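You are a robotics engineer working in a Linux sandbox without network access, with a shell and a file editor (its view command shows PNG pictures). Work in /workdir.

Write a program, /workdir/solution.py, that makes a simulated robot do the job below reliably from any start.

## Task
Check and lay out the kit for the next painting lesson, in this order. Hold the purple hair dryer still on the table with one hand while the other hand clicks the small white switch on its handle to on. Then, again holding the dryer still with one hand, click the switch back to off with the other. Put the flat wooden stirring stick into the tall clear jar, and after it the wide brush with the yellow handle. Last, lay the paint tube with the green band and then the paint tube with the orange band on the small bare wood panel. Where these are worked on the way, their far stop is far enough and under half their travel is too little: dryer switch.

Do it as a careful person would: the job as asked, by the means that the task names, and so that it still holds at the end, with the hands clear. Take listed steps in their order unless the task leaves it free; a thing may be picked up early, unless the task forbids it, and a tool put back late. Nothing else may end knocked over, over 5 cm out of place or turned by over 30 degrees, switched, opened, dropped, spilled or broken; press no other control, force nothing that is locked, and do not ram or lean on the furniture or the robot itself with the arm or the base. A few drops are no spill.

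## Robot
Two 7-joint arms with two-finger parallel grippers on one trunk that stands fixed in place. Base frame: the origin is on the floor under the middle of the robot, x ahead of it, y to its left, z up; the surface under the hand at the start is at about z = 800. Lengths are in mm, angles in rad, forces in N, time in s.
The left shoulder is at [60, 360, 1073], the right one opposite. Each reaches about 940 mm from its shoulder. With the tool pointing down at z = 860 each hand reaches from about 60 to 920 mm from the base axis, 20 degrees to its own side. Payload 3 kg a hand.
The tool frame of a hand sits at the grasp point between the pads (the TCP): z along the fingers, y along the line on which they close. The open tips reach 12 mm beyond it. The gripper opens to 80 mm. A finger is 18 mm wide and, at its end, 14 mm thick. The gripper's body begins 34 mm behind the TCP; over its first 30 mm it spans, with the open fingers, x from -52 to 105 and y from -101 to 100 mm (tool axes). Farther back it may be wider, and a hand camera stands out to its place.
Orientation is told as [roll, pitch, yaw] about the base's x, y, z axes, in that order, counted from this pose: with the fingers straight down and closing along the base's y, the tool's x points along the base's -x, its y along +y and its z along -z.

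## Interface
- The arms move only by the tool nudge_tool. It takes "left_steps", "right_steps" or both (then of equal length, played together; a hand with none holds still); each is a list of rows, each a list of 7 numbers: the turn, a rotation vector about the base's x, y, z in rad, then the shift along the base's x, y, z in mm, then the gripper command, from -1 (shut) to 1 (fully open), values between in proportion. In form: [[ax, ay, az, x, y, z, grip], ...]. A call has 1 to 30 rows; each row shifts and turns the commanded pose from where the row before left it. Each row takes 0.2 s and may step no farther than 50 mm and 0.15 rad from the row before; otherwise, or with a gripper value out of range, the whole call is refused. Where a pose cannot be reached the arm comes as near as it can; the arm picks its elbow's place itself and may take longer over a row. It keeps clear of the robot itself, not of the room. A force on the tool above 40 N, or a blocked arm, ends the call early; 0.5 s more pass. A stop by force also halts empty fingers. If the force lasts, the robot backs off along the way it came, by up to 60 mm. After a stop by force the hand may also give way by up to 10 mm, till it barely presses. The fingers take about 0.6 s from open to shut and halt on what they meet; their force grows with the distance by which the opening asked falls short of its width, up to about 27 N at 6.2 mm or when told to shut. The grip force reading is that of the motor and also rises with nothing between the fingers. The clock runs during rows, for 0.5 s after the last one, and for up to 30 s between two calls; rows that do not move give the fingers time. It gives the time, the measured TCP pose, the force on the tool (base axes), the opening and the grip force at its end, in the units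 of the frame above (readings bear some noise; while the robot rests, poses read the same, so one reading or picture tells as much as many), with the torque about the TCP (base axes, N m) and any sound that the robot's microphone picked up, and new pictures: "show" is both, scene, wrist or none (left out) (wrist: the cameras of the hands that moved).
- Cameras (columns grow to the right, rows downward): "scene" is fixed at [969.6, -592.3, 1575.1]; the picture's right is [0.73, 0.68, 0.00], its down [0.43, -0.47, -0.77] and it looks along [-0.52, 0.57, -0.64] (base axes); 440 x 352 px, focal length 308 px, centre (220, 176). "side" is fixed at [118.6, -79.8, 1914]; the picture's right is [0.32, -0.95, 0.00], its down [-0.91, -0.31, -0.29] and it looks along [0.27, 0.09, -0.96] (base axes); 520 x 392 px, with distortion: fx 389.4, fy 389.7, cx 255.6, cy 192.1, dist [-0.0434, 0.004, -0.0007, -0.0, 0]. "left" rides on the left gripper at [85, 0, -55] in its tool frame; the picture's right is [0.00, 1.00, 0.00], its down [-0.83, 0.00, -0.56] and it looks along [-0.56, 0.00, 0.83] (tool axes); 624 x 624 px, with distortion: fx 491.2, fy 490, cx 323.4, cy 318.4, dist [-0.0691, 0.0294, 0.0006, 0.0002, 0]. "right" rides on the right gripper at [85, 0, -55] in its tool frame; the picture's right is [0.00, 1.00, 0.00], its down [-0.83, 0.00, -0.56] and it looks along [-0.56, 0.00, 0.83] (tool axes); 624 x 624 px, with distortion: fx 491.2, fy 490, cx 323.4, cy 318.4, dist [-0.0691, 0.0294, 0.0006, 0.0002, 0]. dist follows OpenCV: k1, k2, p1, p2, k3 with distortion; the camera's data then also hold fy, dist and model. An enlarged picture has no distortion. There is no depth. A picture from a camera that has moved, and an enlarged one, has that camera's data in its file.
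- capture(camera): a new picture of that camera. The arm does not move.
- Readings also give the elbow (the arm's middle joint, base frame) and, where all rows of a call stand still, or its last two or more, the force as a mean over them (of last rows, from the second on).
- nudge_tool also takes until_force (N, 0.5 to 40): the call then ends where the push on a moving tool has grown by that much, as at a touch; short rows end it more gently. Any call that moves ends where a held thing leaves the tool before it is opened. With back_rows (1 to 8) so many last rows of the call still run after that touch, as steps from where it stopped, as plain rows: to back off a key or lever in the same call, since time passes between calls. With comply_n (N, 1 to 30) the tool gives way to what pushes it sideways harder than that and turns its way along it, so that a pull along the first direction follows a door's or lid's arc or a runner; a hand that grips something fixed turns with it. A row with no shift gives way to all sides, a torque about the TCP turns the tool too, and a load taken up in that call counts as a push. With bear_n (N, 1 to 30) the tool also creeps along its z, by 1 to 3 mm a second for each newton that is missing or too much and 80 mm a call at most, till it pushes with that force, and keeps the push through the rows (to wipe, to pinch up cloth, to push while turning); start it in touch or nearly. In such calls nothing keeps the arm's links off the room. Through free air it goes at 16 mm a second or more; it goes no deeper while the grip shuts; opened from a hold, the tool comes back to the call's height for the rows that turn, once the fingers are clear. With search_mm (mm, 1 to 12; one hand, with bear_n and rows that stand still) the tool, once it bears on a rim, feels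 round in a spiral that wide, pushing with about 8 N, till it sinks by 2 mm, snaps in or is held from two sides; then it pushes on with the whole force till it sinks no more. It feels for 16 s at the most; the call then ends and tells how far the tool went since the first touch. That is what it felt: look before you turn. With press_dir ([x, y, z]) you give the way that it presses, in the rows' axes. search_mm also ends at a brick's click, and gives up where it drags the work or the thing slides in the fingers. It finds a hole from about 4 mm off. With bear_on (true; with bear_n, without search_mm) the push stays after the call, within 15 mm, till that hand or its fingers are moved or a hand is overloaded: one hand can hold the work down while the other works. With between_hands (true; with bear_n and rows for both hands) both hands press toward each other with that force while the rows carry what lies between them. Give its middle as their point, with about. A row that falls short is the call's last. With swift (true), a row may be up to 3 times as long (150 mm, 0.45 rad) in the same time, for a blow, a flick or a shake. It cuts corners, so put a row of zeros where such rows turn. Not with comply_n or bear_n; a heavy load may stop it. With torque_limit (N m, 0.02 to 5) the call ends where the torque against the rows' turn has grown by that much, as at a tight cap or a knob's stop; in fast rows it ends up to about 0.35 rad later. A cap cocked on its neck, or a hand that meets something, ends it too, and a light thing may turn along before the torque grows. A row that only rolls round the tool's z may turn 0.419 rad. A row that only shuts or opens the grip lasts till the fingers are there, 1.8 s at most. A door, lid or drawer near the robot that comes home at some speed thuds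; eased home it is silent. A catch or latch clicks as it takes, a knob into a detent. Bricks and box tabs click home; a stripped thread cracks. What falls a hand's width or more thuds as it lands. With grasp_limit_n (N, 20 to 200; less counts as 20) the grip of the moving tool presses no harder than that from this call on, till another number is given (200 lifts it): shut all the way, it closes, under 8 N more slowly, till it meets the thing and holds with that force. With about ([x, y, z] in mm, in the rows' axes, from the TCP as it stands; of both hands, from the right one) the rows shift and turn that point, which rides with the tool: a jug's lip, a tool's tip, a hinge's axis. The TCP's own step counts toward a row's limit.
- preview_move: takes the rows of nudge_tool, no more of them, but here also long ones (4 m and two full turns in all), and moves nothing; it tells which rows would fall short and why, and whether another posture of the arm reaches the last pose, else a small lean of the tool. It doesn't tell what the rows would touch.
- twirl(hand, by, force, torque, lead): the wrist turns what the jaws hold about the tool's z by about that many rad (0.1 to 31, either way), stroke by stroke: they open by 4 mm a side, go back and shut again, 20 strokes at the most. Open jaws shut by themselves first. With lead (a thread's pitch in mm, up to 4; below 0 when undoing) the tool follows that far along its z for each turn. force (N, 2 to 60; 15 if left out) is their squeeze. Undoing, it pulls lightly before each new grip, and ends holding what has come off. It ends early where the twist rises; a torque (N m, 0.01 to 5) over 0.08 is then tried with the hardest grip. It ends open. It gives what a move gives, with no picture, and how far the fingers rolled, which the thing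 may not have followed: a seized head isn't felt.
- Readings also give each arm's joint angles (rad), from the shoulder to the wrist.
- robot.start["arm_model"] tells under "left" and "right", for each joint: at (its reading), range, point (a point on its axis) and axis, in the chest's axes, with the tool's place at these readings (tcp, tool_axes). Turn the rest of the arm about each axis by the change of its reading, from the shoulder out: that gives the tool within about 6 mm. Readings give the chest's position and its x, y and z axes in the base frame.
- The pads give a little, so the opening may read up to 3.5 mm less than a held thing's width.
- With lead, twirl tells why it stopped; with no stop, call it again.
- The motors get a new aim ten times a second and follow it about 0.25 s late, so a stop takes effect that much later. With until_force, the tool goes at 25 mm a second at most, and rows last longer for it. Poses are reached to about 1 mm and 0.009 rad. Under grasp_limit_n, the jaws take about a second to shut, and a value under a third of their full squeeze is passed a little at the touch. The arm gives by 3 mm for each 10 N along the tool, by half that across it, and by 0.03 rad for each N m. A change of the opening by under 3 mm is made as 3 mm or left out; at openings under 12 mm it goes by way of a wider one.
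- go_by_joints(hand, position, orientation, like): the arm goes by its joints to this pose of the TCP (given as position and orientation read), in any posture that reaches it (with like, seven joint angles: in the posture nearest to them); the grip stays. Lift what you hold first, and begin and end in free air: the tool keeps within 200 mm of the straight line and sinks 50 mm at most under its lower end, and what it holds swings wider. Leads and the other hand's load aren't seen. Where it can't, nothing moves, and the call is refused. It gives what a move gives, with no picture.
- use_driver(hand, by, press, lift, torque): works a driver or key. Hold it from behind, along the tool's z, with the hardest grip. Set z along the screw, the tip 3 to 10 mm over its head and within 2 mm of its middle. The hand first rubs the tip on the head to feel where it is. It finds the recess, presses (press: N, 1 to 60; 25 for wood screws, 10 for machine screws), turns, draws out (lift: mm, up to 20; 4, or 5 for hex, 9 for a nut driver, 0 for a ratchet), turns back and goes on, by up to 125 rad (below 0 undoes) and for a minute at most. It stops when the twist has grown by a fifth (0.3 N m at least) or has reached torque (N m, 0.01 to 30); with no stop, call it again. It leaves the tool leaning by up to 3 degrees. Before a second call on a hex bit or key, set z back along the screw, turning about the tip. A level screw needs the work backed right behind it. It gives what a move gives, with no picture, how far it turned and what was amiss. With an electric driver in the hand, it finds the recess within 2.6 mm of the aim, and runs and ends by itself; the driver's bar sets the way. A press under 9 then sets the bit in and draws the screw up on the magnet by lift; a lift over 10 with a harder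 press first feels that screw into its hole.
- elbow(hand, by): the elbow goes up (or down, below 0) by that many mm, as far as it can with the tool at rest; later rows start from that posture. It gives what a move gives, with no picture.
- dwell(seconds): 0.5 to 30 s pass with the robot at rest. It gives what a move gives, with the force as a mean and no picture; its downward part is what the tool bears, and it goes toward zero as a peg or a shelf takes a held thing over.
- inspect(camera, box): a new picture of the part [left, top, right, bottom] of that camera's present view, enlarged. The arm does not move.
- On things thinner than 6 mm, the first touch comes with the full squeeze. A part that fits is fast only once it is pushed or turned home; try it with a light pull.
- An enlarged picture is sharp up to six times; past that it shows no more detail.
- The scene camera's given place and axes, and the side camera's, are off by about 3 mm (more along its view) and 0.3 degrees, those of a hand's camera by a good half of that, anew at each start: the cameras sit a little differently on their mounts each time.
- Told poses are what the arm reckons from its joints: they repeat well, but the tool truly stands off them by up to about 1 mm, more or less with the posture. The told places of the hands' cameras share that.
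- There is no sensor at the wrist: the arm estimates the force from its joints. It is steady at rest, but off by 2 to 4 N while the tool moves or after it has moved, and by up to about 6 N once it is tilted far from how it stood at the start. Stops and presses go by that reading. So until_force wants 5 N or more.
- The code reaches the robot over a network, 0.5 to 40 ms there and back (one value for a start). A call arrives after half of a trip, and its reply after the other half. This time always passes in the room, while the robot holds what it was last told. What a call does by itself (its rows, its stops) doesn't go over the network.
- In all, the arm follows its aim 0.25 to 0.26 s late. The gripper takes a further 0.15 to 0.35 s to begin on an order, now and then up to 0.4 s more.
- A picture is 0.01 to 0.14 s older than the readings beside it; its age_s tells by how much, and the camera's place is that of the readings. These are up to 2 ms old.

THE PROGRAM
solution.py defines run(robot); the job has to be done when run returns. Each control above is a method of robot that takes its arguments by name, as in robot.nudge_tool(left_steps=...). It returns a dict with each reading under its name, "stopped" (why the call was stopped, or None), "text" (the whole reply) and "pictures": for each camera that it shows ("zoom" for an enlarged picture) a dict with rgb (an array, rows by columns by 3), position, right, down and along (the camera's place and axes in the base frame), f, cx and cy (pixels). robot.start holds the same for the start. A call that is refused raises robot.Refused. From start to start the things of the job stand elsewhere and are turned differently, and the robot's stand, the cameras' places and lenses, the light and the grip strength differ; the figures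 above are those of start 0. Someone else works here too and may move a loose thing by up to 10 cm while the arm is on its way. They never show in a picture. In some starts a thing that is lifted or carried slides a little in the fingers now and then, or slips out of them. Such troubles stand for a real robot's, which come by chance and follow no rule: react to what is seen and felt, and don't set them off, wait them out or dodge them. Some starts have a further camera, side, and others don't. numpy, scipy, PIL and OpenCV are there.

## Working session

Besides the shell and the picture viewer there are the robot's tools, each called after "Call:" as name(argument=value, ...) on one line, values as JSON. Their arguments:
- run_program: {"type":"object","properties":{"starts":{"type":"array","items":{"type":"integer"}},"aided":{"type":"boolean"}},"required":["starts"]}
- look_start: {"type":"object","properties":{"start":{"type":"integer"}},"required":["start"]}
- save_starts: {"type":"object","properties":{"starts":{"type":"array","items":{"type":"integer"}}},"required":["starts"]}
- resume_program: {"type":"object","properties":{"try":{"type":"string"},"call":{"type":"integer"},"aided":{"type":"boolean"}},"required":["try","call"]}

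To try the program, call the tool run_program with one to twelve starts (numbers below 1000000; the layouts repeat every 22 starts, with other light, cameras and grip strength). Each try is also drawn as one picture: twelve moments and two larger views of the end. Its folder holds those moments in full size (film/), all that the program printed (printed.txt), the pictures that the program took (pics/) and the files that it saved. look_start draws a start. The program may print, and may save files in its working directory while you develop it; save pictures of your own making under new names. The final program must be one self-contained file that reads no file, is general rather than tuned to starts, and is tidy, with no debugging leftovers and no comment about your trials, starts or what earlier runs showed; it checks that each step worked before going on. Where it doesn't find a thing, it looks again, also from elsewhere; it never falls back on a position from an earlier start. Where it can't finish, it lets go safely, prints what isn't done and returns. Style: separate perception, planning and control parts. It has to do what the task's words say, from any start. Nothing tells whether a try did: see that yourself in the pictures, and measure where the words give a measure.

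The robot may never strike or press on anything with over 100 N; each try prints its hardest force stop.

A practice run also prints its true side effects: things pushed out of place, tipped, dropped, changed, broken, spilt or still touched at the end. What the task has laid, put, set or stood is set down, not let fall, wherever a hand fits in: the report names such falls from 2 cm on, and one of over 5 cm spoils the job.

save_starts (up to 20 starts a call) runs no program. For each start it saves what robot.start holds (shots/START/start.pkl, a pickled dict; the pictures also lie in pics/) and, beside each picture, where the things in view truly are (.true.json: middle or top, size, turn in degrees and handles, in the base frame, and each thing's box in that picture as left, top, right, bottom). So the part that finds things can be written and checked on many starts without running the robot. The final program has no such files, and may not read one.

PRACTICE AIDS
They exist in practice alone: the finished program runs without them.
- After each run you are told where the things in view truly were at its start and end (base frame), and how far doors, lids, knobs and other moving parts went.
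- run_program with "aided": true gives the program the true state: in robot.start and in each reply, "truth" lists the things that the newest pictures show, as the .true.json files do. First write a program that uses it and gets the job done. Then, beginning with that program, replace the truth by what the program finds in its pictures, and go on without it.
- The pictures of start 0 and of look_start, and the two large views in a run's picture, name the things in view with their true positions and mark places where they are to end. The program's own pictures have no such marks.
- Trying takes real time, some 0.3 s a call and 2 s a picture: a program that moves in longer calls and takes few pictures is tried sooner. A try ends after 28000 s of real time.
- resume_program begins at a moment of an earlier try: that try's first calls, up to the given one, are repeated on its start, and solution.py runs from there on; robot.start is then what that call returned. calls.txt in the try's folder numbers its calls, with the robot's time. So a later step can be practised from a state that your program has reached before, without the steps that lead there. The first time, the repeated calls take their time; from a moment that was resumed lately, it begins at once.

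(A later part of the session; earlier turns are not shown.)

```bash
cd /workdir && cat src/d_task.py
```

```text
# ======================================================================================
# Planning: where the hands go
# ======================================================================================

SWIVELS = (0.0, -0.7, 0.7)
GOAL = {STICK: JAR, BRUSH: JAR, GREEN: PANEL, ORANGE: PANEL}
DRYER_OPENING, KNOB_OPENING = 72.0, 26.0
HOVER = 130.0
SEARCH_GRID = np.array([[x, y] for x in (340, 570, 800) for y in (-350, -120, 110, 340)], float)


@dataclass
class Station:
    """A piece of work: the tool's poses from the working one outward, and the arm's posture at each."""
    hand: str
    poses: list
    joints: np.ndarray
    cost: float
    option: int
    grip: Pose = None
    draw: np.ndarray = None


def stack(poses):
    return np.array([pose.at for pose in poses]), np.array([pose.axes for pose in poses])


def raised(pose, *heights):
    return [pose] + [pose.shifted(UP * height) for height in heights]


def cheapest(stations):
    return sorted(stations, key=lambda station: station.cost)


def one_each(stations):
    """Of sorted stations, the best for each option."""
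    best = {}
    for station in stations:
        best.setdefault(station.option, station)
    return list(best.values())


def one_each_hand_first(stations):
    """The stations, with each hand's best few ahead of all the others."""
    ranks = {hand: itertools.count() for hand in HANDS}
    return [station for _, station in sorted(((next(ranks[station.hand]) // 3, station) for station in stations),
                                             key=lambda pair: pair[0])]


def camera_pose(target, distance, yaw, lean):
    """The tool pose from which the hand's camera looks at the target, leaning toward yaw."""
    axes = turn(UP, yaw) @ tool_axes(lean - CAMERA_PITCH, -1)
    along = np.sin(lean) * heading(yaw) - np.cos(lean) * UP
    return Pose(np.asarray(target) - distance * along - axes @ MOUNT.at, axes)


def width_at(name, along):
    """How wide a thing is where it is gripped."""
    if name == BRUSH:
        return 27.0 if along > 50 else 7.5
    return 15.0 if name == STICK else float(np.interp(along, [-8, 20, 32, 50], [35, 32, 30, 23]))


def opening_for(name, along):
    return width_at(name, along) + 20


def letting_go(name, grip):
    return max(24.0, width_at(name, grip.at[0]) + 11)


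def grips(name, reseat=False):
    """Ways to take a thing from the table: tool poses in the thing's frame, each with a cost.

    The stick and the brush are taken at one end to go into the jar, or anywhere just to be turned round.
    A tube is best taken with the camera over its cap, from where the camera also sees past it.
    """
    def grip(along, pitch, side, roll=0.0, lift=0.0):
        axes = tool_axes(pitch, side, roll)
        return Pose(np.array([along, 0, tip_drop(axes, opening_for(name, along)) + lift]), axes)

    if name in TUBES:
        return [(grip(along, pitch, side, roll, lift - 22 * abs(roll)),
                 cost + 2 * pitch ** 2 + 40 * roll ** 2 + (0.35 if side < 0 else max(0.0, -0.6 - 3 * pitch)))
                for along, lift, cost in ((20, 7, 0.0), (32, 7, 0.5), (8, 7, 0.5), (-6, 6, 1.5), (52, 10, 1.5))
                for pitch in (0, -0.25, 0.25, -0.5, 0.5, -0.7, 0.7) for side in (1, -1)
                for roll in (0, -0.1, 0.1, -0.2, 0.2)]
    if reseat:
        places = (0, -30, 30, -55, 55, -68, 68) if name == STICK else (22, 0, -25, -50, 68, -75, -90, 86)
        return [(grip(along, pitch, side), abs(along - places[0]) / 60 + pitch ** 2) for along in places
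                for pitch in (0, -0.35, 0.35, -0.6, 0.6, -0.8, 0.8) for side in (1, -1)]
    if name == STICK:
        return [(grip(end * (75 - inset), -end * pitch, -end), 0.0) for end in (-1, 1) for inset in (10, 22)
                for pitch in (0.8, 0.7, 0.58, 0.42)]
    return [(grip(along, -np.sign(along) * pitch, -np.sign(along) * side), cost)
            for along, cost in ((-70, 0.0), (-80, 0.35), (-58, 0.4), (69, 1.5))
            for pitch, side in ((0.7, 1), (0.5, 1), (0.3, 1), (0.1, 1), (0.25, -1))]


class Planner:
    """Chooses postures and paths, given where the things are."""

    def __init__(self, arms, world):
        self.arms, self.world = arms, world
        self.leeway = 0.0   # how much of the usual margins may be given up, where there is no way otherwise
        self.rests = {hand: arm.reach((arm.points[0] + [240, -10 * arm.inward, 380])[None], TOOL_DOWN[None], 0.0)[0][0]
                      for hand, arm in arms.items()}

    def scene(self, hand, partner=None, target=None, without=(), **state):
        """The obstacles for one arm. The other arm is taken to rest, unless its bulk is given as partner."""
        if partner is None:
            partner = self.arms[other(hand)].bulk(self.rests[other(hand)])
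        if self.leeway and target:
            without = [name for name in (STICK, BRUSH) if name != target]
        balls = {name: self.world.balls(name) for name in self.world.places if name not in without}
        touched, tall = balls.pop(target, NO_BALLS), balls.pop(JAR, NO_BALLS)
        if JAR not in self.world.places and JAR in self.world.lately:
            tall = np.column_stack([self.world.lately[JAR] + ring(70, JAR_HEIGHT - 50, 8), np.full(8, 75.0)])
        return Scene(np.vstack([NO_BALLS, *balls.values()]), tall, partner, touched, leeway=self.leeway, **state)

    def stations(self, hand, paths, scene, costs=0.0):
        """Of the paths (lists of tool poses), those that the arm can follow, the best first."""
        if not paths:
            return []
        arm, count = self.arms[hand], len(paths)
        index = np.tile(np.arange(count), len(SWIVELS))
        cost = np.broadcast_to(np.asarray(costs, float), count)[index]
        trail = []
        for stage in range(len(paths[0])):
            at, axes = stack([path[stage] for path in paths])
            if trail:
                joints, found = arm.solve(trail[-1], at[index], axes[index], 5)
            else:
                joints, found = arm.reach(at[index], axes[index], np.repeat(SWIVELS, count))
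            cost = cost + np.where(found, arm.strain(joints), np.inf) / len(paths[0])
            keep = np.isfinite(cost)
            room = arm.room(joints[keep], scene) if keep.any() else np.zeros(0)
            cost[keep] += np.where(room > 0, 0.002 * np.maximum(0, 20 - room) ** 2, np.inf)
            keep = np.isfinite(cost)
            if not keep.any():
                return []
            index, cost, trail = index[keep], cost[keep], [each[keep] for each in trail + [joints]]
        trail = np.stack(trail, 1)
        return [Station(hand, paths[index[k]], trail[k], float(cost[k]), int(index[k])) for k in np.argsort(cost)]

    # ---- getting about ----

    def route(self, hand, start, goal, scene, spare=20.0):
        """Postures that lead from start to goal with room to spare, straight in the joints between them."""
        arm = self.arms[hand]
        ends = np.array([start, goal])
        slack = np.minimum(arm.room(ends, scene), 12.0) - 2
        at, axes, _, _ = arm.forward(ends)
        floor = min(at[:, 2].min() - 15, TABLE + 130)

        def fine(postures):
            from_ends = np.abs(postures[:, None] - ends).max(2)
            needed = np.minimum((slack + 3 * spare * from_ends).min(1), spare)
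            return (arm.forward(postures)[0][:, 2] > floor) & (arm.room(postures, scene) > needed)

        def free(a, b):
            return fine(np.linspace(a, b, int(np.abs(b - a).max() / 0.04) + 2)).all()

        def length(*postures):
            return np.linalg.norm(np.diff(postures, axis=0) * [1, 1, 1, 1, 0.6, 0.6, 0.3], axis=1).sum()

        if free(start, goal):
            return [goal]
        rng = np.random.default_rng(0)
        lifted = np.vstack([arm.solve(ends, at + UP * height, axes, 8)[0] for height in (80, 160, 260)])
        spread = np.linspace(0.1, 1.0, 300)[:, None]
        drawn = start + rng.random((300, 1)) * (goal - start) + spread * (rng.normal(size=(300, 7)) - np.eye(7)[1] / 2)
        vias = np.vstack([lifted, np.clip(drawn, arm.low + 0.25, arm.high - 0.25)])
        vias = sorted(vias[np.isfinite(arm.strain(vias)) & fine(vias)], key=lambda via: length(start, via, goal))
        firsts, lasts = [], []
        for via in vias[:70]:
            reached, leads_on = free(start, via), free(via, goal)
            if reached and leads_on:
                return [via, goal]
            onward = [(via, last) for last in lasts[:3] if reached]
            for pair in onward + [(first, via) for first in firsts[:3] if leads_on]:
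                if free(*pair):
                    return [*pair, goal]
            firsts += [via] * int(reached)
            lasts += [via] * int(leads_on)
        return self.route(hand, start, goal, scene, spare - 15) if spare > 15 else None

    def legs(self, hand, start, goal):
        """Splits a straight move in the joints until the tool's path stays near the chord of each piece."""
        at = self.arms[hand].forward(np.linspace(start, goal, 15))[0]
        stray = np.linalg.norm(at - np.linspace(at[0], at[-1], 15), axis=1).max()
        if stray < 130 and at[:, 2].min() > min(at[0, 2], at[-1, 2]) - 25:
            return [goal]
        middle = (start + goal) / 2
        return self.legs(hand, start, middle) + self.legs(hand, middle, goal)

    def views(self, hand, now, target, scene, distances, leans):
        """Stations from which the hand's camera sees the target, with the other arm out of the line of sight."""
        choices = list(itertools.product(distances, leans, np.linspace(-np.pi, np.pi, 16, endpoint=False)))
        poses = [camera_pose(target, far, yaw, lean) for far, lean, yaw in choices]
        lines = np.array([np.linspace((pose @ MOUNT).at, target, 10)[:-1] for pose in poses])
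        hidden = np.clip(1 - ball_gaps(lines, np.zeros(9), scene.partner) / 50, 0, 2)
        costs = 3 * hidden + [3 * (lean - leans[0]) ** 2 + (far - distances[0]) / 200 for far, lean, _ in choices]
        return cheapest(replace(station, cost=station.cost + 0.25 * np.linalg.norm(station.joints[0] - now))
                        for station in self.stations(hand, [[pose] for pose in poses], scene, costs))

    def search_points(self, name):
        """Where to look for a thing: where it last was, back along the way that it was carried, then all over."""
        last = self.world.lately.get(name, SEARCH_GRID.mean(0))[:2]
        first = self.world.taken.get(name, last)[:2]
        way = np.linspace(last, first, 1 + int(np.linalg.norm(first - last) / 200 + 0.6))
        return [*way, *sorted(SEARCH_GRID, key=lambda point: np.linalg.norm(way - point, axis=1).min())]

    def sweep(self, hand, *postures):
        """Balls round an arm in all of these postures."""
        return np.vstack([self.arms[hand].bulk(joints) for joints in postures])

    # ---- the dryer ----

    def holds(self, hand):
        """Stations that grip the dryer's barrel near the nozzle, or else the end of its handle."""
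        paths, costs = [], []
        sites = [([0, along, DRYER_AXIS], -np.pi / 2, abs(along - 104) / 25) for along in (104, 94, 116)]
        sites.append(([HANDLE_END - 18, 0, DRYER_AXIS], np.pi, 1.5))
        for (at, yaw, cost), pitch, side, roll in itertools.product(
                sites, (0.15, 0.3, 0.45, 0.6, 0.75), (1, -1), (0, -0.2, 0.2, -0.4, 0.4, -0.55, 0.55)):
            pose = self.world.places[DRYER] @ Pose.flat(at, yaw) @ Pose(np.zeros(3), tool_axes(pitch, side, roll))
            if pose.at[2] - tip_drop(pose.axes, DRYER_OPENING) > TABLE + 4:
                back = pose.shifted(-45 * pose.axes[:, 2])
                paths.append([pose, back, back.shifted(UP * 90)])
                costs.append(cost + pitch ** 2 + 3 * roll ** 2)
        return self.stations(hand, paths, self.scene(hand, target=DRYER, opening=DRYER_OPENING), costs)

    def clicks(self, hand, partner):
        """Stations that pinch the switch's knob by its sides; their grip is in a frame on the knob's top."""
        knob = self.world.places[DRYER] @ Pose.flat([KNOB_OFF, 0, KNOB_TOP], 0)
        pinches, costs = [], []
        for pitch, side, roll in itertools.product(
                (0, -0.15, 0.15, -0.3, 0.3, -0.45), (1, -1), (0, 0.1, 0.2, -0.1, -0.2)):
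            axes = tool_axes(pitch, side, roll)
            height = tip_drop(tool_axes(pitch, side), 0) - 4.8 + 3 * abs(roll)
            pinches.append(Pose(np.r_[-(TIP - 3) * axes[:2, 2], height], axes))
            costs.append(8 * pitch ** 2 + 40 * roll ** 2)
        paths = [[(knob @ pinch).shifted(-(KNOB_TRAVEL + 3) * knob.axes[:, 0]), *raised(knob @ pinch, 45, 100)]
                 for pinch in pinches]
        scene = self.scene(hand, partner, DRYER, opening=KNOB_OPENING)
        return [replace(station, grip=pinches[station.option]) for station in self.stations(hand, paths, scene, costs)]

    def holds_to_click(self, holders=HANDS):
        """Stations that hold the dryer and leave the other hand room to work its switch, the best first."""
        plans = []
        for holder in holders:
            holds = self.holds(holder)
            if not holds:
                continue
            postures, extras = np.array([hold.joints[0] for hold in holds]), np.full(len(holds), np.inf)
            for click in self.clicks(other(holder), NO_BALLS):
                open_ones = np.nonzero(extras > click.cost)[0]
                if not len(open_ones) or click.cost > extras.min() + 3:
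                    break
                bulk = np.vstack([self.arms[click.hand].bulk(joints, KNOB_OPENING) for joints in click.joints])
                scene = Scene(NO_BALLS, NO_BALLS, bulk, opening=55.0, leeway=self.leeway)
                room = self.arms[holder].room(postures[open_ones], scene)
                costs = np.where(room > 0, click.cost + 0.004 * np.maximum(0, 25 - room) ** 2, np.inf)
                extras[open_ones] = np.minimum(extras[open_ones], costs)
            plans += [replace(hold, cost=hold.cost + extra) for hold, extra in zip(holds, extras) if np.isfinite(extra)]
        return cheapest(plans)

    # ---- picking up and putting down ----

    def cord_in_jaws(self, name, grip):
        """A cost for the cord lying where the fingers would shut, unless they pass over it."""
        half, pose = opening_for(name, grip.at[0]) / 2, self.world.places[name] @ grip
        swept = pose.apply([[x, side * y, TIP - 3] for x in np.linspace(-11, 11, 7) for side in (-1, 1)
                            for y in np.linspace(half - 9, half + 12, 8)])
        depth = self.world.cord_level(swept)[:, 2] + CORD_RADIUS - (swept[:, 2] - 3)
        risk = self.world.on_map(self.world.dark, swept) * np.clip(depth / 7, 0.05, 3)
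        snags = sum(thing == name and abs(along - grip.at[0]) < 8 for thing, along in self.world.snags)
        return min(40 * risk.mean(), 5.0) + 4 * snags

    def drawn_out(self, pick, name):
        """The pick, with the pull that draws the thing out from under the cord before it is lifted."""
        crossed = self.world.crossed[name]
        way = np.sign(pick.grip.at[0] - crossed)
        draw = way * (LENGTH[name] / 2 + way * crossed + 15) * self.world.places[name].axes[:, 0] + 20 * UP
        path = [pick.poses[0].shifted(part * draw) for part in (0, 0.5, 1)]
        scene = self.scene(pick.hand, without=(name,), opening=letting_go(name, pick.grip))
        load = self.world.balls(name)
        gap = ball_gaps((load[:, :3] + draw)[None], load[:, 3], np.vstack([scene.things, scene.tall]))[0]
        if not self.stations(pick.hand, [path + [path[-1].shifted(UP * HOVER)]], scene):
            return replace(pick, cost=pick.cost + 8)
        return replace(pick, draw=draw, cost=pick.cost + 4 * (gap < 0) + (way < 0))

    def picks(self, hand, name, reseat=False):
        """Stations that take the thing from the table, the best one for each grip."""
        place, options, crossed = self.world.places[name], grips(name, reseat), self.world.crossed.get(name)
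        scene, picks = self.scene(hand, target=name), []
        if crossed is not None:
            cord = chain([crossed, -40, 2 * AXIS_HEIGHT[name], 4], [crossed, 40, 2 * AXIS_HEIGHT[name], 4], 14)
            scene = replace(scene, things=np.vstack([scene.things, place.carry(cord)]))
        openings = [opening_for(name, grip.at[0]) for grip, _ in options]
        for opening in set(openings):
            costs = [cost + self.cord_in_jaws(name, grip) if needed == opening else np.inf
                     for (grip, cost), needed in zip(options, openings)]
            stations = self.stations(hand, [raised(place @ grip, 30, HOVER) for grip, _ in options],
                                     replace(scene, opening=opening), costs)
            picks += [replace(pick, grip=options[pick.option][0]) for pick in one_each(stations)]
        return cheapest(picks if crossed is None else (self.drawn_out(pick, name) for pick in cheapest(picks)[:12]))

    def into_jar(self, hand, name, grip):
        """Stations that stand the held thing in the jar, leaning away from the hand, as deep as the hand allows."""
        jar, foot = self.world.places[JAR].at, Pose.flat([LENGTH[name] / 2, 0, AXIS_HEIGHT[name]], 0)
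        if grip.at[0] > 0:
            foot = Pose.flat([0, 0, 0], np.pi) @ foot
        held = foot.inverse() @ grip
        boxes = np.vstack([HAND_BOXES, finger_boxes(letting_go(name, grip))])
        heights = np.arange(JAR_FLOOR, 60, 1.5)
        inside = self.world.inside_jar()
        paths, costs = [], []
        asides = (0, -14, 14) if len(inside) else (0,)
        for lean, forward, aside in itertools.product((0.25, 0.12), (-20, -8, 4), asides):
            axes = turn([0, 1, 0], lean) @ np.array([[0, 0, -1.0], [0, -1, 0], [-1, 0, 0]])
            pose = Pose(np.array([forward, aside, 0.0]), axes) @ held
            gaps = box_gaps(boxes, pose.at + heights[:, None] * UP, np.tile(pose.axes, (len(heights), 1, 1)), JAR_RIM)
            clear = np.minimum.accumulate(gaps[::-1])[::-1] > 5
            if not clear.any():
                continue
            height = heights[clear.argmax()]
            fall = height - JAR_FLOOR
            shaft = np.array([forward, aside, height]) - np.linspace(0, JAR_HEIGHT - height, 12)[:, None] * axes[:, 0]
            wall = JAR_INSIDE - np.hypot(shaft[:, 0], shaft[:, 1])
            if fall > 36 or wall.min() < 14:
                continue
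            mouth = pose.shifted([-forward, -aside, JAR_HEIGHT + 25])
            for yaw in np.linspace(-np.pi, np.pi, 16, endpoint=False):
                frame = Pose.flat(jar, yaw)
                deep, high = frame @ pose.shifted(UP * height), frame @ mouth
                crowding = ball_gaps(frame.apply(shaft[:8])[None], np.full(8, 8.0), inside)[0]
                paths.append([deep, deep.shifted((high.at - deep.at) / 2), high])
                costs.append((fall / 12) ** 2 + 0.02 * max(0, 22 - wall.min()) ** 2 + 0.01 * max(0, 10 - crowding) ** 2)
        scene = self.scene(hand, without=(name, JAR), opening=letting_go(name, grip))
        stations = self.stations(hand, paths, scene, costs)
        if not stations:
            return []
        _, _, centres, radii = self.arms[hand].links(np.array([station.joints[0] for station in stations]))
        return [station for station, gap in zip(stations, ball_gaps(centres, radii, self.world.balls(JAR))) if gap > 15]

    def lays(self, hand, name, grip, places):
        """Stations that lay the held thing at one of the places, each given with a cost."""
        paths = [raised(place @ grip, 30, 100) for place, _ in places]
        scene = self.scene(hand, without=(name, PANEL), opening=letting_go(name, grip))
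        return self.stations(hand, paths, scene, [cost for _, cost in places])

    def slots(self, name):
        """Places for a tube that lie within the panel and leave room for the other tube."""
        panel, top = self.world.places[PANEL], PANEL_SIZE[2]
        fellow = ORANGE if name == GREEN else GREEN
        if not self.world.lies_on_panel(fellow):
            along = [Pose.flat([0, y, top], yaw) for y in (-30, 30) for yaw in (0, np.pi)]
            across = [Pose.flat([x, 0, top], yaw) for x in (-38, 38) for yaw in (-np.pi / 2, np.pi / 2)]
            return [(panel @ slot, 0.0) for slot in along] + [(panel @ slot, 1.5) for slot in across]
        taken, options = panel.inverse().carry(self.world.balls(fellow)), []
        for x, y, yaw in itertools.product(range(-48, 49, 8), range(-39, 40, 3), range(0, 360, 15)):
            slot = Pose.flat([x, y, top], np.radians(yaw))
            balls = slot.carry(TUBE_BALLS)
            edge = (np.array(PANEL_SIZE[:2]) / 2 - np.abs(balls[:, :2]) - balls[:, 3:]).min()
            if edge > -12:
                gap = ball_gaps(balls[None, :, :3], balls[:, 3], taken)[0]
                if gap > 3:
                    options.append((panel @ slot, 0.012 * max(0, 15 - edge) ** 2 + 0.004 * max(0, 22 - gap) ** 2))
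        return sorted(options, key=lambda option: option[1])[:100]

    def spots(self, name, near):
        """Places on the bare table with room for the thing, each with a cost that favours those near a point."""
        half = LENGTH[name] / 2 + 12
        patch = np.array([[x, y, 0] for x in np.arange(-half, half + 1, 5) for y in np.arange(-30, 31, 6)])
        scene, options = self.scene(HANDS[0], without=(name,)), []
        for x, y, yaw in itertools.product(range(300, 700, 40), range(-400, 441, 40), range(0, 360, 30)):
            spot = Pose.flat([x, y, TABLE], np.radians(yaw))
            if self.world.on_map(self.world.bare, spot.apply(patch)).mean() > 0.96:
                balls = spot.carry(BALLS[name])
                gaps = [ball_gaps(balls[None, :, :3], balls[:, 3], rivals)[0] for rivals in (scene.things, scene.tall)]
                if gaps[0] > 25 and gaps[1] > 50:
                    options.append((spot, np.linalg.norm((spot.at - near)[:2]) / 250))
        return sorted(options, key=lambda option: option[1])[:300]

    def puts(self, hand, name, grip, slots=None):
        """Stations that put the held thing where the job wants it."""
        if GOAL[name] == JAR:
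            return self.into_jar(hand, name, grip)
        return self.lays(hand, name, grip, slots or self.slots(name))

    def transfers(self, name):
        """Stations that take the thing so that it can be put in its place afterwards, the best first."""
        plans, slots = [], name in TUBES and self.slots(name)
        for hand in HANDS:
            best = np.inf
            for pick in self.picks(hand, name)[:100]:
                if pick.cost > best - 0.3:
                    break
                puts = self.puts(hand, name, pick.grip, slots)
                if puts:
                    plans.append(replace(pick, cost=pick.cost + puts[0].cost))
                    best = min(best, plans[-1].cost)
        return cheapest(plans)

    def handy_spots(self, name):
        """Places on the table from which the thing could go straight to its goal, each with a cost."""
        spots, handy = self.spots(name, self.world.places[name].at), []
        for hand in HANDS:
            ways = []
            for grip, cost in sorted(grips(name), key=lambda option: option[1])[:4]:
                puts = self.puts(hand, name, grip)
                if puts:
                    ways.append((cost + puts[0].cost, grip))
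            for cost, grip in sorted(ways, key=lambda way: way[0])[:2]:
                paths = [raised(spot @ grip, HOVER) for spot, _ in spots]
                scene = self.scene(hand, without=(name,), opening=opening_for(name, grip.at[0]) + 20)
                handy += [(spots[station.option][0], cost + station.cost)
                          for station in one_each(self.stations(hand, paths, scene, [far for _, far in spots]))]
        return sorted(handy, key=lambda option: option[1])[:80]

    def reseats(self, name, spots):
        """Stations that take the thing so that it can be laid at one of the spots, the best first."""
        plans = []
        for hand in HANDS:
            for pick in self.picks(hand, name, reseat=True)[:5]:
                lays = self.lays(hand, name, pick.grip, spots)
                if lays:
                    plans.append(replace(pick, cost=pick.cost + lays[0].cost))
        return cheapest(plans)
```

```bash
cd /workdir && cat src/a1_head.py src/a2_parts.py src/b0_world.py
```

```text
"""Check the hair dryer and lay out the painting kit with a two-armed robot.

Lengths are in mm, angles in rad, places in the robot's base frame.
The parts are: geometry, the things' shapes, perception, planning, control, and the job itself.
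"""
import contextlib
import copy
import functools
import itertools
from dataclasses import dataclass, replace

import cv2
import numpy as np
from scipy import ndimage, optimize
from scipy.spatial.transform import Rotation

HANDS = ("left", "right")
TABLE = 800.0
UP = np.array([0.0, 0.0, 1.0])


class Trouble(Exception):
    """A step could not be carried out."""


class Refusal(Trouble):
    """The robot refused a call, and nothing moved."""


class OutOfReach(Trouble):
    """No arm has a way to the place."""


class Lost(Trouble):
    """A thing was not found anywhere on the table."""


# ======================================================================================
# Geometry
# ======================================================================================

TOOL_DOWN = np.diag([-1.0, 1.0, -1.0])
NO_BALLS = np.zeros((0, 4))


def unit(vector):
    return np.asarray(vector, float) / np.linalg.norm(vector)


def heading(angle):
    return np.array([np.cos(angle), np.sin(angle), 0.0])


def turn(axis, angle):
    return Rotation.from_rotvec(unit(axis) * angle).as_matrix()


def other(hand):
    return HANDS[1 - HANDS.index(hand)]


@dataclass(frozen=True)
class Pose:
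    """A frame: its origin, and its axes as the columns of a matrix."""
    at: np.ndarray
    axes: np.ndarray

    @staticmethod
    def flat(at, angle):
        return Pose(np.array(at, float), turn(UP, angle))

    @property
    def yaw(self):
        return float(np.arctan2(self.axes[1, 0], self.axes[0, 0]))

    def __matmul__(self, inner):
        return Pose(self.at + self.axes @ inner.at, self.axes @ inner.axes)

    def inverse(self):
        return Pose(-self.axes.T @ self.at, self.axes.T)

    def shifted(self, by):
        return Pose(self.at + by, self.axes)

    def apply(self, points):
        return np.asarray(points, float) @ self.axes.T + self.at

    def carry(self, balls):
        """Moves balls (rows of x, y, z, radius) from this frame into the outer one."""
        return np.column_stack([self.apply(balls[:, :3]), balls[:, 3]])

    def angle_to(self, goal):
        return float(Rotation.from_matrix(goal.axes @ self.axes.T).magnitude())


def differs(pose, planned, shift, angle):
    return np.linalg.norm((pose.at - planned.at)[:2]) > shift or pose.angle_to(planned) > angle


def tool_axes(pitch, side=1, roll=0.0):
    """Axes of a tool that reaches down and closes along y.

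    Its fingers lean by pitch toward +x and by roll about x; its camera is on the given side of x.
    """
    z = np.array([np.sin(pitch), 0.0, -np.cos(pitch)])
    x = side * np.array([np.cos(pitch), 0.0, np.sin(pitch)])
    return turn([1, 0, 0], roll) @ np.column_stack([x, np.cross(z, x), z])


def chain(start, end, count):
    """A row of balls, given the first and the last as x, y, z, radius."""
    return np.linspace(np.array(start, float), np.array(end, float), count)


def ring(radius, height, count):
    angles = np.linspace(0, 2 * np.pi, count, endpoint=False)
    return np.column_stack([radius * np.cos(angles), radius * np.sin(angles), np.full(count, float(height))])


# ======================================================================================
# The things' shapes. Each has its own frame, with the origin on the table and z up.
# ======================================================================================

DRYER, STICK, BRUSH, JAR, PANEL = "hair dryer", "stirring stick", "brush", "jar", "wood panel"
GREEN, ORANGE = TUBES = "green paint tube", "orange paint tube"

# Dryer: the origin is under the crossing of the two axes; x runs along the handle, y to the nozzle.
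DRYER_AXIS = 35.0
BARREL_PROFILE = ([-52, -42, 34, 112, 130], [25, 35, 35, 24.7, 23])
HANDLE_END = 155.0
# Its cord sags from the handle's end to the table: distances from there, and the heights of the cord's middle.
CORD_RADIUS, CORD_SAG = 3.3, ([16, 28, 40, 52, 65], [34, 23, 11, 8, 3.3])
KNOB_OFF, KNOB_TRAVEL, KNOB_TOP, KNOB_WIDTH = 69.0, 13.0, 58.6, 11.5
# Stick, brush (x toward the bristles), tube (x toward the cap), panel: origin under the middle.
LENGTH = {STICK: 150.0, BRUSH: 200.0, GREEN: 118.0, ORANGE: 118.0}
AXIS_HEIGHT = {STICK: 1.5, BRUSH: 4.5, GREEN: 11.0, ORANGE: 11.0}
PANEL_SIZE = (152.0, 127.0, 9.0)
JAR_RADIUS, JAR_FOOT, JAR_INSIDE, JAR_HEIGHT, JAR_FLOOR = 48.5, 46.0, 43.0, 170.0, 5.0


def barrel_radius(along):
    return np.interp(along, *BARREL_PROFILE)


JAR_RIM = np.column_stack([ring(JAR_RADIUS - 2, JAR_HEIGHT - 2, 64), np.full(64, 2.5)])
TUBE_BALLS = np.vstack([chain([-52, -15, 2, 7], [0, -6, 9, 11], 5), chain([-52, 15, 2, 7], [0, 6, 9, 11], 5),
                        chain([12, 0, 11, 16], [48, 0, 15, 13], 4)])
BALLS = {
    DRYER: np.vstack([[[0, y, DRYER_AXIS, barrel_radius(y) + 0.5] for y in range(-26, 115, 14)],
                      [[x, 122, DRYER_AXIS + z, 9] for x, z, _ in ring(15, 0, 8)],
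                      chain([45, 0, DRYER_AXIS, 17], [142, 0, DRYER_AXIS, 15], 8)]),
    STICK: np.vstack([chain([-72, y, 0, 4], [72, y, 0, 4], 14) for y in (-5, 5)]),
    BRUSH: np.vstack([chain([-97, 0, 4, 4], [45, 0, 5, 6], 15)]
                     + [chain([60, y / 2, 4, 7], [94, y, 4, 7], 4) for y in (-8, 8)]),
    GREEN: TUBE_BALLS,
    ORANGE: TUBE_BALLS,
    PANEL: np.array([[x, y, 0, 11] for x in np.linspace(-68, 68, 8) for y in (-55, 55)]
                    + [[x, y, 0, 11] for x in (-68, 68) for y in np.linspace(-36, 36, 5)], float),
    JAR: np.vstack([chain([0, 0, 30, JAR_FOOT + 2], [0, 0, 125, JAR_RADIUS + 2], 5),
                    np.column_stack([ring(JAR_RADIUS - 15, JAR_HEIGHT - 13, 16), np.full(16, 18.0)])]),
}


@dataclass(frozen=True)
class Part:
    """A convex piece of a thing, as the cameras see it. A part with no paint only hides others."""
    paint: str
    points: np.ndarray
    on_top: int = 0


def placed(parts, pose):
    return [Part(part.paint, pose.apply(part.points), part.on_top) for part in parts]


def box(low, high):
    return np.array(list(itertools.product(*zip(low, high))), float)


def lathe(*sections):
    """Points round an x axis; each section is x, half width, half thickness and the height of its middle."""
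    angles = np.linspace(0, 2 * np.pi, 28, endpoint=False)
    return np.array([[x, wide * np.cos(angle), height + thick * np.sin(angle)]
                     for x, wide, thick, height in sections for angle in angles])


def rod(height, *sections):
    return lathe(*[(x, radius, radius, height) for x, radius in sections])


def tube_parts(paint):
    tail, band = (-59, 21.5, 0.8, 2), (14.2, 15.4, 10, 12.4)
    shoulder, neck = (31.4, 13.6, 12, 14.7), (37, 13.8, 13.8, 15.4)
    return [Part("pale", lathe(tail, band)), Part(paint, lathe(band, shoulder)), Part("", lathe(shoulder, neck)),
            Part("dark", lathe((40.3, 11.7, 11.7, 15.9), (58.6, 11.8, 11.8, 18.3)))]


ACROSS = Pose.flat([0, 0, 0], np.pi / 2)
PLATE = box([45.3, -7.7, 51.3], [77.5, 7.7, 52.3])
KNOB = np.vstack([box([-5, -4.7, 55.5], [5, 4.7, KNOB_TOP]), box([-3.7, -6, 55.5], [3.7, 6, KNOB_TOP])])
PARTS = {
    DRYER: [Part("purple", ACROSS.apply(rod(DRYER_AXIS, (-48, 26), (-38, 35), (32, 35), (108.7, 23.2)))),
            Part("", ACROSS.apply(rod(DRYER_AXIS, (108.7, 23.2), (130, 23)))),
            Part("", ACROSS.apply(rod(DRYER_AXIS, (-48, 26), (-54, 18)))),
            Part("purple", rod(DRYER_AXIS, (28, 18), (146, 14.6), (155, 10.7))),
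            Part("", PLATE, on_top=1)],
    STICK: [Part("wood", box([-75.2, -8, 0], [75.2, 8, 2.5]))],
    BRUSH: [Part("yellow", rod(5.2, (-98.6, 2.5), (-50, 4.1), (0, 4.8), (36, 4))),
            Part("", lathe((36, 4, 4, 5.2), (74, 13.8, 4, 5))),
            Part("wood", lathe((74, 13.8, 4, 5), (99.4, 14.8, 3, 5)))],
    GREEN: tube_parts("green"),
    ORANGE: tube_parts("orange"),
    PANEL: [Part("wood", box([-75.7, -63.4, 1], [75.7, 63.4, 9.3]))],
}
SIGHT_HEIGHT = {DRYER: 35.0, STICK: 2.0, BRUSH: 4.5, GREEN: 15.0, ORANGE: 15.0, PANEL: 7.0}
# Paints: hue (middle and half width, in degrees), and the ranges of saturation and of brightness against the table.
PAINTS = {"purple": ((-107, 32), (0.16, 2), (0.08, 3)), "wood": ((9, 13), (0.2, 0.75), (0.2, 3)),
          "yellow": ((18, 9), (0.52, 3), (0.2, 3)), "green": ((136, 18), (0.25, 3), (0.08, 3)),
          "orange": ((-12, 14), (0.45, 3), (0.3, 3)), "dark": (None, (-1, 0.55), (-1, 0.44)),
          "pale": (None, (-1, 0.2), (0.45, 9)), "pad": (None, (-1, 3), (-1, 0.58)),
          "bare": (None, (-1, 0.14), (0.6, 9)), "black": (None, (-1, 0.3), (-1, 0.44)),
          "deep yellow": ((18, 10), (0.68, 3), (0.2, 3))}
# The paints along a thing that leans in the jar, either end up: from and to which part of its length.
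LEANING = {STICK: [[("wood", 0.04, 0.35), ("wood", 0.35, 0.65), ("wood", 0.65, 0.95)]],
           BRUSH: [[("yellow", 0.38, 0.6), ("deep yellow", 0.6, 0.85), ("deep yellow", 0.88, 0.97)],
                   [("yellow", 0.05, 0.3), ("deep yellow", 0.3, 0.63), ("wood", 0.89, 0.97)]]}
WEIGHTS = {"dark": 0.7, "yellow": 2.5, "pale": 0.7}
# The part of the table on which the things are sought.
REACH = (np.array([180.0, -560.0]), np.array([980.0, 620.0]))

# The hand: its camera's frame (right, down, along) in the tool frame, and how far the fingertips reach.
CAMERA_PITCH = 0.5975
MOUNT = Pose(np.array([85.0, 0.0, -55.0]), turn([0, 1, 0], -CAMERA_PITCH) @ turn(UP, np.pi / 2))
TIP = 11.5


def pad_parts(opening):
    outline = [(8.5, -5.8), (8.5, 8), (7.5, 10.3), (5, TIP)]
    return [Part("pad", np.array([[flip * x, side * (opening / 2 + y), z] for x, z in outline for flip in (-1, 1)
                                  for y in (0.2, 9.3)])) for side in (-1, 1)]


def finger_blocks(opening):
    """Convex pieces that cover the fingers in their own camera's picture, with a margin."""
    half = opening / 2
    return [np.vstack([box([-9.5, side * (half + inner), low], [9.5, side * (half + inner + 16.5), high])
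                       for inner, low, high in pieces])
            for side in (-1, 1) for pieces in (((-0.8, -6.5, 12),), ((6, -8, -4), (13, -36, -20)))]


class Places(dict):
    """The poses of things, by name. A thing may drop out when a look finds its place empty."""

    def __missing__(self, name):
        raise Trouble(f"the {name} has left its place")


class World:
    """What is known of the table and of where the things are."""
    CELL = 3.0

    def __init__(self):
        self.places = Places()  # things that lie or stand free
        self.lately = {}        # where each thing was last known to be
        self.taken = {}         # where each thing was last picked up
        self.held = {}          # for each hand that carries a thing: its name, and the tool's pose in its frame
        self.in_jar = {}        # things in the jar: balls along them, in the jar's frame
        self.crossed = {}       # things that the dryer's cord lies across: where along them
        self.snags = []         # grips that trapped the cord: the thing's name, and where along it
        x, y = np.meshgrid(*(np.arange(low, high, self.CELL) for low, high in zip(*REACH)), indexing="ij")
        self.grid = np.stack([x, y, np.full_like(x, TABLE + 2)], -1)
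        self.bare, self.dark = np.zeros(x.shape), np.zeros(x.shape)

    def on_map(self, chart, points):
        cells = np.moveaxis((points[..., :2] - REACH[0]) / self.CELL, -1, 0)
        return ndimage.map_coordinates(chart, cells, order=1)

    def cord_level(self, points):
        """The points at which the cord's middle would run, if it passed these places."""
        end = self.places[DRYER].apply([HANDLE_END, 0, 0]) if DRYER in self.places else np.zeros(3)
        heights = np.interp(np.linalg.norm((points - end)[..., :2], axis=-1), *CORD_SAG)
        return np.concatenate([points[..., :2], TABLE + heights[..., None]], -1)

    def inside_jar(self):
        return self.places[JAR].carry(np.vstack([NO_BALLS, *self.in_jar.values()]))

    def balls(self, name):
        balls = self.places[name].carry(BALLS[name])
        return np.vstack([balls, self.inside_jar()]) if name == JAR else balls

    def pieces(self, *names):
        """The convex pieces of those of these things whose place is known."""
        return [part.points for name in names if name in self.places for part in placed(PARTS[name], self.places[name])]

    def load(self, hand):
        """Balls round what the hand carries, in its tool frame."""
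        if hand not in self.held:
            return NO_BALLS
        name, grip = self.held[hand]
        return grip.inverse().carry(BALLS[name])

    def panel_margin(self, points):
        """How far within the panel's edges each point lies."""
        if PANEL not in self.places:
            return np.full(len(points), -np.inf)
        return (np.array(PANEL_SIZE[:2]) / 2 - np.abs(self.places[PANEL].inverse().apply(points)[:, :2])).min(1)

    def lies_on_panel(self, name):
        """Whether a tube's middle is well within the panel, and neither of its ends far beyond it."""
        if name not in self.places:
            return False
        middle, *ends = self.panel_margin(self.places[name].apply([[0, 0, 0], [-50, 0, 0], [45, 0, 0]]))
        return middle > 12 and min(ends) > -5
```

```bash
cd /workdir && cat src/e_ctrl.py src/b3_eyes.py
```

```text
# ======================================================================================
# Control
# ======================================================================================

class Driver:
    """Gives the robot its orders and keeps its latest readings."""

    def __init__(self, robot, arms, world):
        self.robot, self.arms, self.world, self.state = robot, arms, world, robot.start
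        self.openings = {hand: 80.0 for hand in HANDS}

    def call(self, control, **arguments):
        try:
            reply = getattr(self.robot, control)(**arguments)
        except self.robot.Refused as refusal:
            raise Refusal(f"{control} was refused: {refusal}") from refusal
        if "left_position" in reply:
            self.state = reply
        return reply

    def pose(self, hand):
        axes = Rotation.from_euler("xyz", self.state[f"{hand}_orientation"]).as_matrix() @ TOOL_DOWN
        return Pose(np.array(self.state[f"{hand}_position"]), axes)

    def joints(self, hand):
        return np.array(self.state[f"{hand}_joint angles"])

    def width(self, hand):
        return self.state[f"{hand}_gripper_width"]

    def force(self, hand):
        return np.array(self.state[f"{hand}_ft_force"])

    def bulk(self, hand, loaded=True):
        """Balls round an arm as it stands, and round what it carries."""
        load = self.pose(hand).carry(self.world.load(hand)) if loaded else NO_BALLS
        return np.vstack([self.arms[hand].bulk(self.joints(hand), self.width(hand)), load])

    def steps(self, hand, rows):
        grip = float(np.clip(self.openings[hand] / 40 - 1, -1, 1))
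        return [[*map(float, row), grip] for row in rows]

    def rows_to(self, hand, goal, stride, count=1):
        """At least count even rows of turn and shift that lead the tool straight to a pose."""
        now = self.pose(hand)
        move = np.r_[Rotation.from_matrix(goal.axes @ now.axes.T).as_rotvec(), goal.at - now.at]
        count = int(np.ceil(max(count, np.linalg.norm(move[3:]) / stride, np.linalg.norm(move[:3]) / 0.12)))
        return [move / count] * count

    def play(self, hand, rows, **options):
        """Plays rows with the grip as it is. Tells why they were cut short, if they were."""
        steps = self.steps(hand, rows)
        for first in range(0, len(steps), 30):
            stopped = self.call("nudge_tool", **{f"{hand}_steps": steps[first:first + 30]}, **options)["stopped"]
            if stopped:
                return stopped
        return None

    def check(self, hand, stopped=None):
        """Raises Trouble if the hand has lost its load, or if its move was cut short."""
        if hand in self.world.held:
            name, grip = self.world.held[hand]
            if self.width(hand) < 0.5 * width_at(name, grip.at[0]) or (stopped and self.is_empty(hand)):
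                del self.world.held[hand]
                self.world.lately[name] = (self.pose(hand) @ grip.inverse()).at
                raise Trouble(f"the {name} slipped out of the {hand} hand")
        if stopped:
            raise Trouble(stopped)

    def is_empty(self, hand):
        """Gives the shut fingers time to close on nothing, and tells whether they did."""
        self.call("dwell", seconds=1.0)
        return self.width(hand) < 3

    def slide(self, hand, goal, stride=30.0, **options):
        """Moves the tool in a straight line through free air."""
        self.check(hand, self.play(hand, self.rows_to(hand, goal, stride), **options))

    def shift(self, hand, by, stride=30.0, **options):
        self.slide(hand, self.pose(hand).shifted(by), stride, **options)

    def feel(self, hand, goal, stride, force):
        """Moves the tool toward a pose until it touches something, and tells how far from the pose it ended."""
        self.play(hand, self.rows_to(hand, goal, stride), until_force=force)
        self.check(hand)
        return float(np.linalg.norm(goal.at - self.pose(hand).at))

    def jaws(self, hand, opening, **options):
        if opening != self.openings[hand]:
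            self.openings[hand] = opening
            self.play(hand, [np.zeros(6)], **options)
        return self.width(hand)

    def slide_both(self, goals, **options):
        count = max(len(self.rows_to(hand, goal, 40.0)) for hand, goal in goals.items())
        steps = {f"{hand}_steps": self.steps(hand, self.rows_to(hand, goal, 40.0, count))
                 for hand, goal in goals.items()}
        return self.call("nudge_tool", **steps, **options)

    def swing(self, hand, joints):
        """Moves the arm by its joints into a posture; if that is refused, leads the tool along the same way."""
        arm = self.arms[hand]
        pose = arm.pose(joints)
        orientation = Rotation.from_matrix(pose.axes @ TOOL_DOWN).as_euler("xyz")
        try:
            self.check(hand, self.call("go_by_joints", hand=hand, position=pose.at.tolist(),
                                       orientation=orientation.tolist(), like=joints.tolist())["stopped"])
        except Refusal:
            start = self.joints(hand)
            for between in np.linspace(start, joints, int(np.abs(joints - start).max() / 0.25) + 2)[1:]:
                self.slide(hand, arm.pose(between))


class Mover:
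    """Takes the arms about along planned routes, and works the fingers."""

    def __init__(self, driver, planner):
        self.driver, self.planner, self.world = driver, planner, driver.world

    def surroundings(self, hand, partner=NO_BALLS):
        """The obstacles for an arm as things stand now."""
        return self.planner.scene(hand, np.vstack([self.driver.bulk(other(hand)), partner]), load=self.world.load(hand),
                                  opening=self.driver.width(hand))

    def travel(self, hand, goal):
        """Takes the arm to a posture, and tells whether there was a way."""
        start = self.driver.joints(hand)
        if np.abs(goal - start).max() < 0.03:
            return True
        route = self.planner.route(hand, start, goal, self.surroundings(hand))
        if route is None:
            return False
        for before, after in zip([start, *route], route):
            for joints in self.planner.legs(hand, before, after):
                self.driver.swing(hand, joints)
        return True

    def is_at(self, hand, pose, shift=45.0, angle=0.3):
        now = self.driver.pose(hand)
        return np.linalg.norm(now.at - pose.at) < shift and now.angle_to(pose) < angle

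    def park(self, hand):
        goal = self.planner.rests[hand]
        return np.abs(self.driver.joints(hand) - goal).max() < 0.15 or self.travel(hand, goal)

    def rest(self, hand):
        """Takes an arm out of the way; if it has no way, the other arm makes room, unless it holds something down."""
        if self.park(hand):
            return
        if self.driver.openings[other(hand)] > 0 or other(hand) in self.world.held:
            self.park(other(hand))
        if not self.park(hand):
            if self.driver.pose(hand).at[2] < TABLE + 400:
                self.driver.shift(hand, 60 * UP)
            raise Trouble(f"the {hand} arm has no way back")

    def go_to(self, stations, opening=None, alone=True):
        """Takes a hand to the outer end of the first station that it can get to; alone, once the other arm rests."""
        for station in one_each_hand_first(stations)[:10]:
            if alone:
                self.rest(other(station.hand))
            if opening:
                self.driver.jaws(station.hand, opening(station))
            if self.travel(station.hand, station.joints[-1]):
                return station
        raise OutOfReach("no arm can get there")

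    def nearby(self, stations):
        """The best of the stations whose outer end is close to where its hand is now, if there is one."""
        def gap(station):
            return np.abs(station.joints[-1] - self.driver.joints(station.hand)).max()

        close = [station for station in stations if self.is_at(station.hand, station.poses[-1]) and gap(station) < 0.9]
        return min(close, key=lambda station: station.cost + gap(station), default=None)

    def grasp(self, pick, name, place):
        """Lowers the open hand over the thing, shuts it, and lifts the thing a little."""
        driver, hand, goal = self.driver, pick.hand, place @ pick.grip
        driver.slide(hand, goal.shifted(25 * UP))
        if name in TUBES:
            short = driver.feel(hand, goal, 3.0, 8)
        else:
            short = driver.feel(hand, goal.shifted(5 * UP), 4.0, 8)
            for _ in range(2):
                if short < 3 and driver.pose(hand).at[2] > goal.at[2] + 2.2:
                    driver.feel(hand, goal.shifted(-3 * UP), 1.0, 5)
        if short > 4:
            raise Trouble(f"the fingers met something over the {name}")
        width = driver.jaws(hand, 0.0, grasp_limit_n=20 if name in TUBES else 200)
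        expected = width_at(name, pick.grip.at[0])
        if abs(width - expected) > 3 + 0.12 * expected:
            driver.jaws(hand, opening_for(name, pick.grip.at[0]))
            raise Trouble(f"the fingers did not shut on the {name} as they should")
        height = driver.pose(hand).at[2] - place.at[2]
        self.world.held[hand] = name, Pose(np.r_[pick.grip.at[:2], height], pick.grip.axes)
        self.world.taken[name] = self.world.places.pop(name).at
        self.world.crossed.pop(name, None)
        if pick.draw is not None:
            driver.shift(hand, pick.draw, 5.0)
        driver.shift(hand, (goal.at[2] + 45 - driver.pose(hand).at[2]) * UP, 10.0)

    def release(self, hand):
        name, grip = self.world.held.pop(hand)
        self.driver.jaws(hand, letting_go(name, grip))
        place = self.driver.pose(hand) @ grip.inverse()
        self.world.lately[name] = place.at
        return place

    def lay(self, hand, poses):
        """Lowers the held thing through the poses, from the last to the first, until it lies; lets go and rises."""
        driver, name = self.driver, self.world.held[hand][0]
        for pose in poses[:0:-1]:
            driver.slide(hand, pose)
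        deep = poses[0].shifted(-3 * UP)
        if driver.feel(hand, deep, 1.5, 5) > 7 and driver.feel(hand, deep, 1.0, 5) > 22:
            driver.slide(hand, poses[-1])
            raise Trouble(f"something is in the way under the {name}")
        if name not in TUBES:
            driver.shift(hand, 1.5 * UP)
        place = self.release(hand)
        self.world.places[name] = Pose.flat(np.r_[place.at[:2], TABLE], place.yaw)
        driver.shift(hand, 100 * UP)

    def stand_in_jar(self, hand, poses):
        """Lowers the held thing into the jar, lets go and backs away."""
        driver, name = self.driver, self.world.held[hand][0]
        deep, _, high = poses
        driver.slide(hand, high)
        above = deep.shifted(unit(high.at - deep.at) * 12)
        if driver.feel(hand, above, 5.0, 7) > 5 and driver.feel(hand, above, 2.0, 6) > 12:
            driver.slide(hand, high, 15.0)
            raise Trouble(f"the {name} met something on its way into the jar")
        driver.feel(hand, deep.shifted(-UP * (2.0 if name == BRUSH else 0.0)), 1.5, 5)
        self.release(hand)
        driver.shift(hand, 50 * UP - 40 * driver.pose(hand).axes[:, 2], 15.0)
        driver.shift(hand, 60 * UP)

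    def flick(self, hand, pinch, way):
        """Pinches the switch's knob, slides it to its stop and lets go. Tells how wide the fingers stood on it."""
        driver = self.driver
        driver.slide(hand, pinch.shifted(12 * UP), 10.0)
        driver.feel(hand, pinch, 2.0, 7)
        width = driver.jaws(hand, 0.0, grasp_limit_n=20)
        if abs(width - KNOB_WIDTH) < 2:
            driver.feel(hand, driver.pose(hand).shifted(way), 1.2, 14)
        driver.jaws(hand, KNOB_OPENING)
        driver.shift(hand, 75 * UP)
        return width

    def withdraw(self, hand):
        """Opens an empty hand a little and takes the hand straight up, clear of whatever it was at."""
        driver = self.driver
        if hand not in self.world.held and driver.openings[hand] == 0:
            driver.jaws(hand, float(np.clip(driver.width(hand) + 14, 24, 80)))
        pose = driver.pose(hand)
        lowest = pose.carry(np.vstack([[0, 0, 0, TIP], self.world.load(hand)]))[:, 2].min()
        over_jar = JAR in self.world.lately and np.linalg.norm((pose.at - self.world.lately[JAR])[:2]) < 110
        rise = TABLE + (JAR_HEIGHT + 60 if over_jar else HOVER) - lowest
        if rise > 10:
            driver.shift(hand, rise * UP, 15.0)


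# ======================================================================================
# Perception: keeping track of the things through the hands' cameras
# ======================================================================================

THINGS = (DRYER, JAR, GREEN, ORANGE, PANEL, BRUSH, STICK)
LEAST_QUALITY = {DRYER: 0.6, JAR: 0.55, GREEN: 0.5, ORANGE: 0.5, PANEL: 0.65, BRUSH: 0.6, STICK: 0.65}


class Eyes:
    """Takes pictures and brings the world up to date with them."""

    def __init__(self, driver, world):
        self.driver, self.world = driver, world
        self.errors = {hand: np.zeros(3) for hand in HANDS}
        self.whites = {hand: np.full(3, 150.0) for hand in HANDS}
        self.sharpness = {}
        self.doubtful = set()   # things that were found by one poor sighting alone

    def carried(self):
        """The convex pieces of what the hands carry."""
        return [part.points for hand, (name, grip) in self.world.held.items()
                for part in placed(PARTS[name], self.driver.pose(hand) @ grip.inverse())]

    def develop(self, hand, picture):
        """The view in a picture that a hand's camera took just now, less the robot's own parts."""
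        axes = np.column_stack([picture["right"], picture["down"], picture["along"]])
        tool = Pose(self.driver.pose(hand).at, axes @ MOUNT.axes.T)
        view = View(picture, (tool @ MOUNT).shifted(axes @ self.errors[hand]))
        view = view.without([tool.apply(block) for block in finger_blocks(self.driver.width(hand))],
                            self.driver.bulk(other(hand), loaded=False))
        white = view.without(self.carried() + self.world.pieces(PANEL)).table_colour()
        if white is not None:
            self.whites[hand] = white
        view.balance(self.whites[hand])
        return view

    def take(self, hand):
        return self.develop(hand, self.driver.call("capture", camera=hand)["pictures"][hand])

    def calibrate(self, hand, picture, views):
        """Finds the camera's true place on the open hand, and corrects the views taken so far."""
        self.errors[hand] = mount_error(picture, views, self.driver.width(hand))
        for view in views:
            view.at = view.at + view.axes @ self.errors[hand]

    def unobstructed(self, view, name):
        """The view, less what other things may hide of this one."""
        blocks = self.carried()
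        for rival, pose in self.world.places.items():
            if rival == JAR and name != JAR:
                blocks.append(pose.apply(np.vstack([ring(JAR_FOOT, 0, 16), ring(JAR_RADIUS, JAR_HEIGHT, 16)])))
            elif rival not in (JAR, PANEL) and SIGHT_HEIGHT[rival] > SIGHT_HEIGHT.get(name, np.inf):
                blocks += self.world.pieces(rival)
        return view.without(blocks, margin=5)

    def share(self, view, name):
        """How much of a thing the view would show, if it is at its known place."""
        view, known = self.unobstructed(view, name), self.world.places[name]
        if name == JAR:
            return jar_scores(view, known.at[None], 1.2)[1][0]
        return agreement(view, placed(PARTS[name], known))[1]

    def sight(self, view, name, guess):
        if name == JAR:
            return jar_at(view, guess)
        if name not in (DRYER, PANEL):
            on_panel = self.world.panel_margin(guess.at[None])[0] > 0
            guess = Pose(np.r_[guess.at[:2], TABLE + on_panel * PANEL_SIZE[2]], guess.axes)
        return lying_at(view, name, guess)

    def seek(self, views, name):
        """Looks for a thing anywhere in the views, and takes the most convincing place."""
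        sightings = []
        for view in (self.unobstructed(view, name) for view in views):
            for guess in jar_guesses(view) if name == JAR else lying_guesses(view, name):
                found = self.sight(view, name, guess)
                if found.weight > LEAST_QUALITY[name]:
                    sightings.append((found, view))
            if any(found.weight > 0.93 for found, _ in sightings):
                break
        if sightings:
            best, view = max(sightings, key=lambda pair: pair[0].weight)
            self.record(name, best, view)
            if best.weight < LEAST_QUALITY[name] + 0.15:
                self.doubtful.add(name)
        return bool(sightings)

    def record(self, name, sighting, view):
        self.world.places[name], self.world.lately[name] = sighting.pose, sighting.pose.at
        self.sharpness[name] = sighting.share / np.linalg.norm(view.at - sighting.pose.at)
        self.doubtful.discard(name)
        if name in LENGTH and sighting.share > 0.7:
            self.world.crossed[name] = cord_across(view, name, sighting.pose)

    def follow(self, view, name, wanted):
        """Checks a thing's place against the view, and tells whether the view shows the thing.

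        A thing that has plainly left its place is sought in the view, and is forgotten if it isn't there.
        """
        known = self.world.places.get(name)
        if known is None:
            return wanted and self.seek([view], name)
        share, distance = self.share(view, name), np.linalg.norm(view.at - known.at)
        plain = share > 0.7 and distance < 600 and (name == JAR or view.at[2] - TABLE > 0.7 * distance)
        if not (share > 0.08 if wanted else plain):
            return False
        shown = self.unobstructed(view, name)
        found = self.sight(shown, name, known)
        fits = found.quality > LEAST_QUALITY[name] and found.share > 0.7 * share
        moved = differs(found.pose, known, 12, 0.15)
        if share < 0.3:
            return fits and not moved
        if not fits:
            del self.world.places[name]
            return self.seek([view], name)
        if wanted or moved or found.share / distance > 0.8 * self.sharpness.get(name, 0):
            self.record(name, found, shown)
        return True

    def chart(self, view):
        """Notes where the table is bare, and where something black lies on it, as the cord does."""
        view, world = view.without(self.carried(), margin=5), self.world
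        near = np.linalg.norm(world.grid - view.at, axis=2) < 750
        shown = near & (view.shows(world.grid) > 0.99)
        smooth = step(0.85 - np.abs(view.edges(1.2)), 0, 0.03)
        world.bare[shown] = view.sample(view.paint("bare") * smooth, world.grid[shown])
        view, level = view.without(world.pieces(DRYER, *TUBES), margin=4), world.cord_level(world.grid)
        shown = near & (view.shows(level) > 0.99)
        world.dark[shown] = view.sample(view.paint("dark"), level[shown])

    def update(self, view, *wanted):
        """Brings the world up to date with a view, and tells whether it shows all the wanted things."""
        shown = [self.follow(view, name, name in wanted) or name not in wanted for name in THINGS]
        self.chart(view)
        return all(shown)
```

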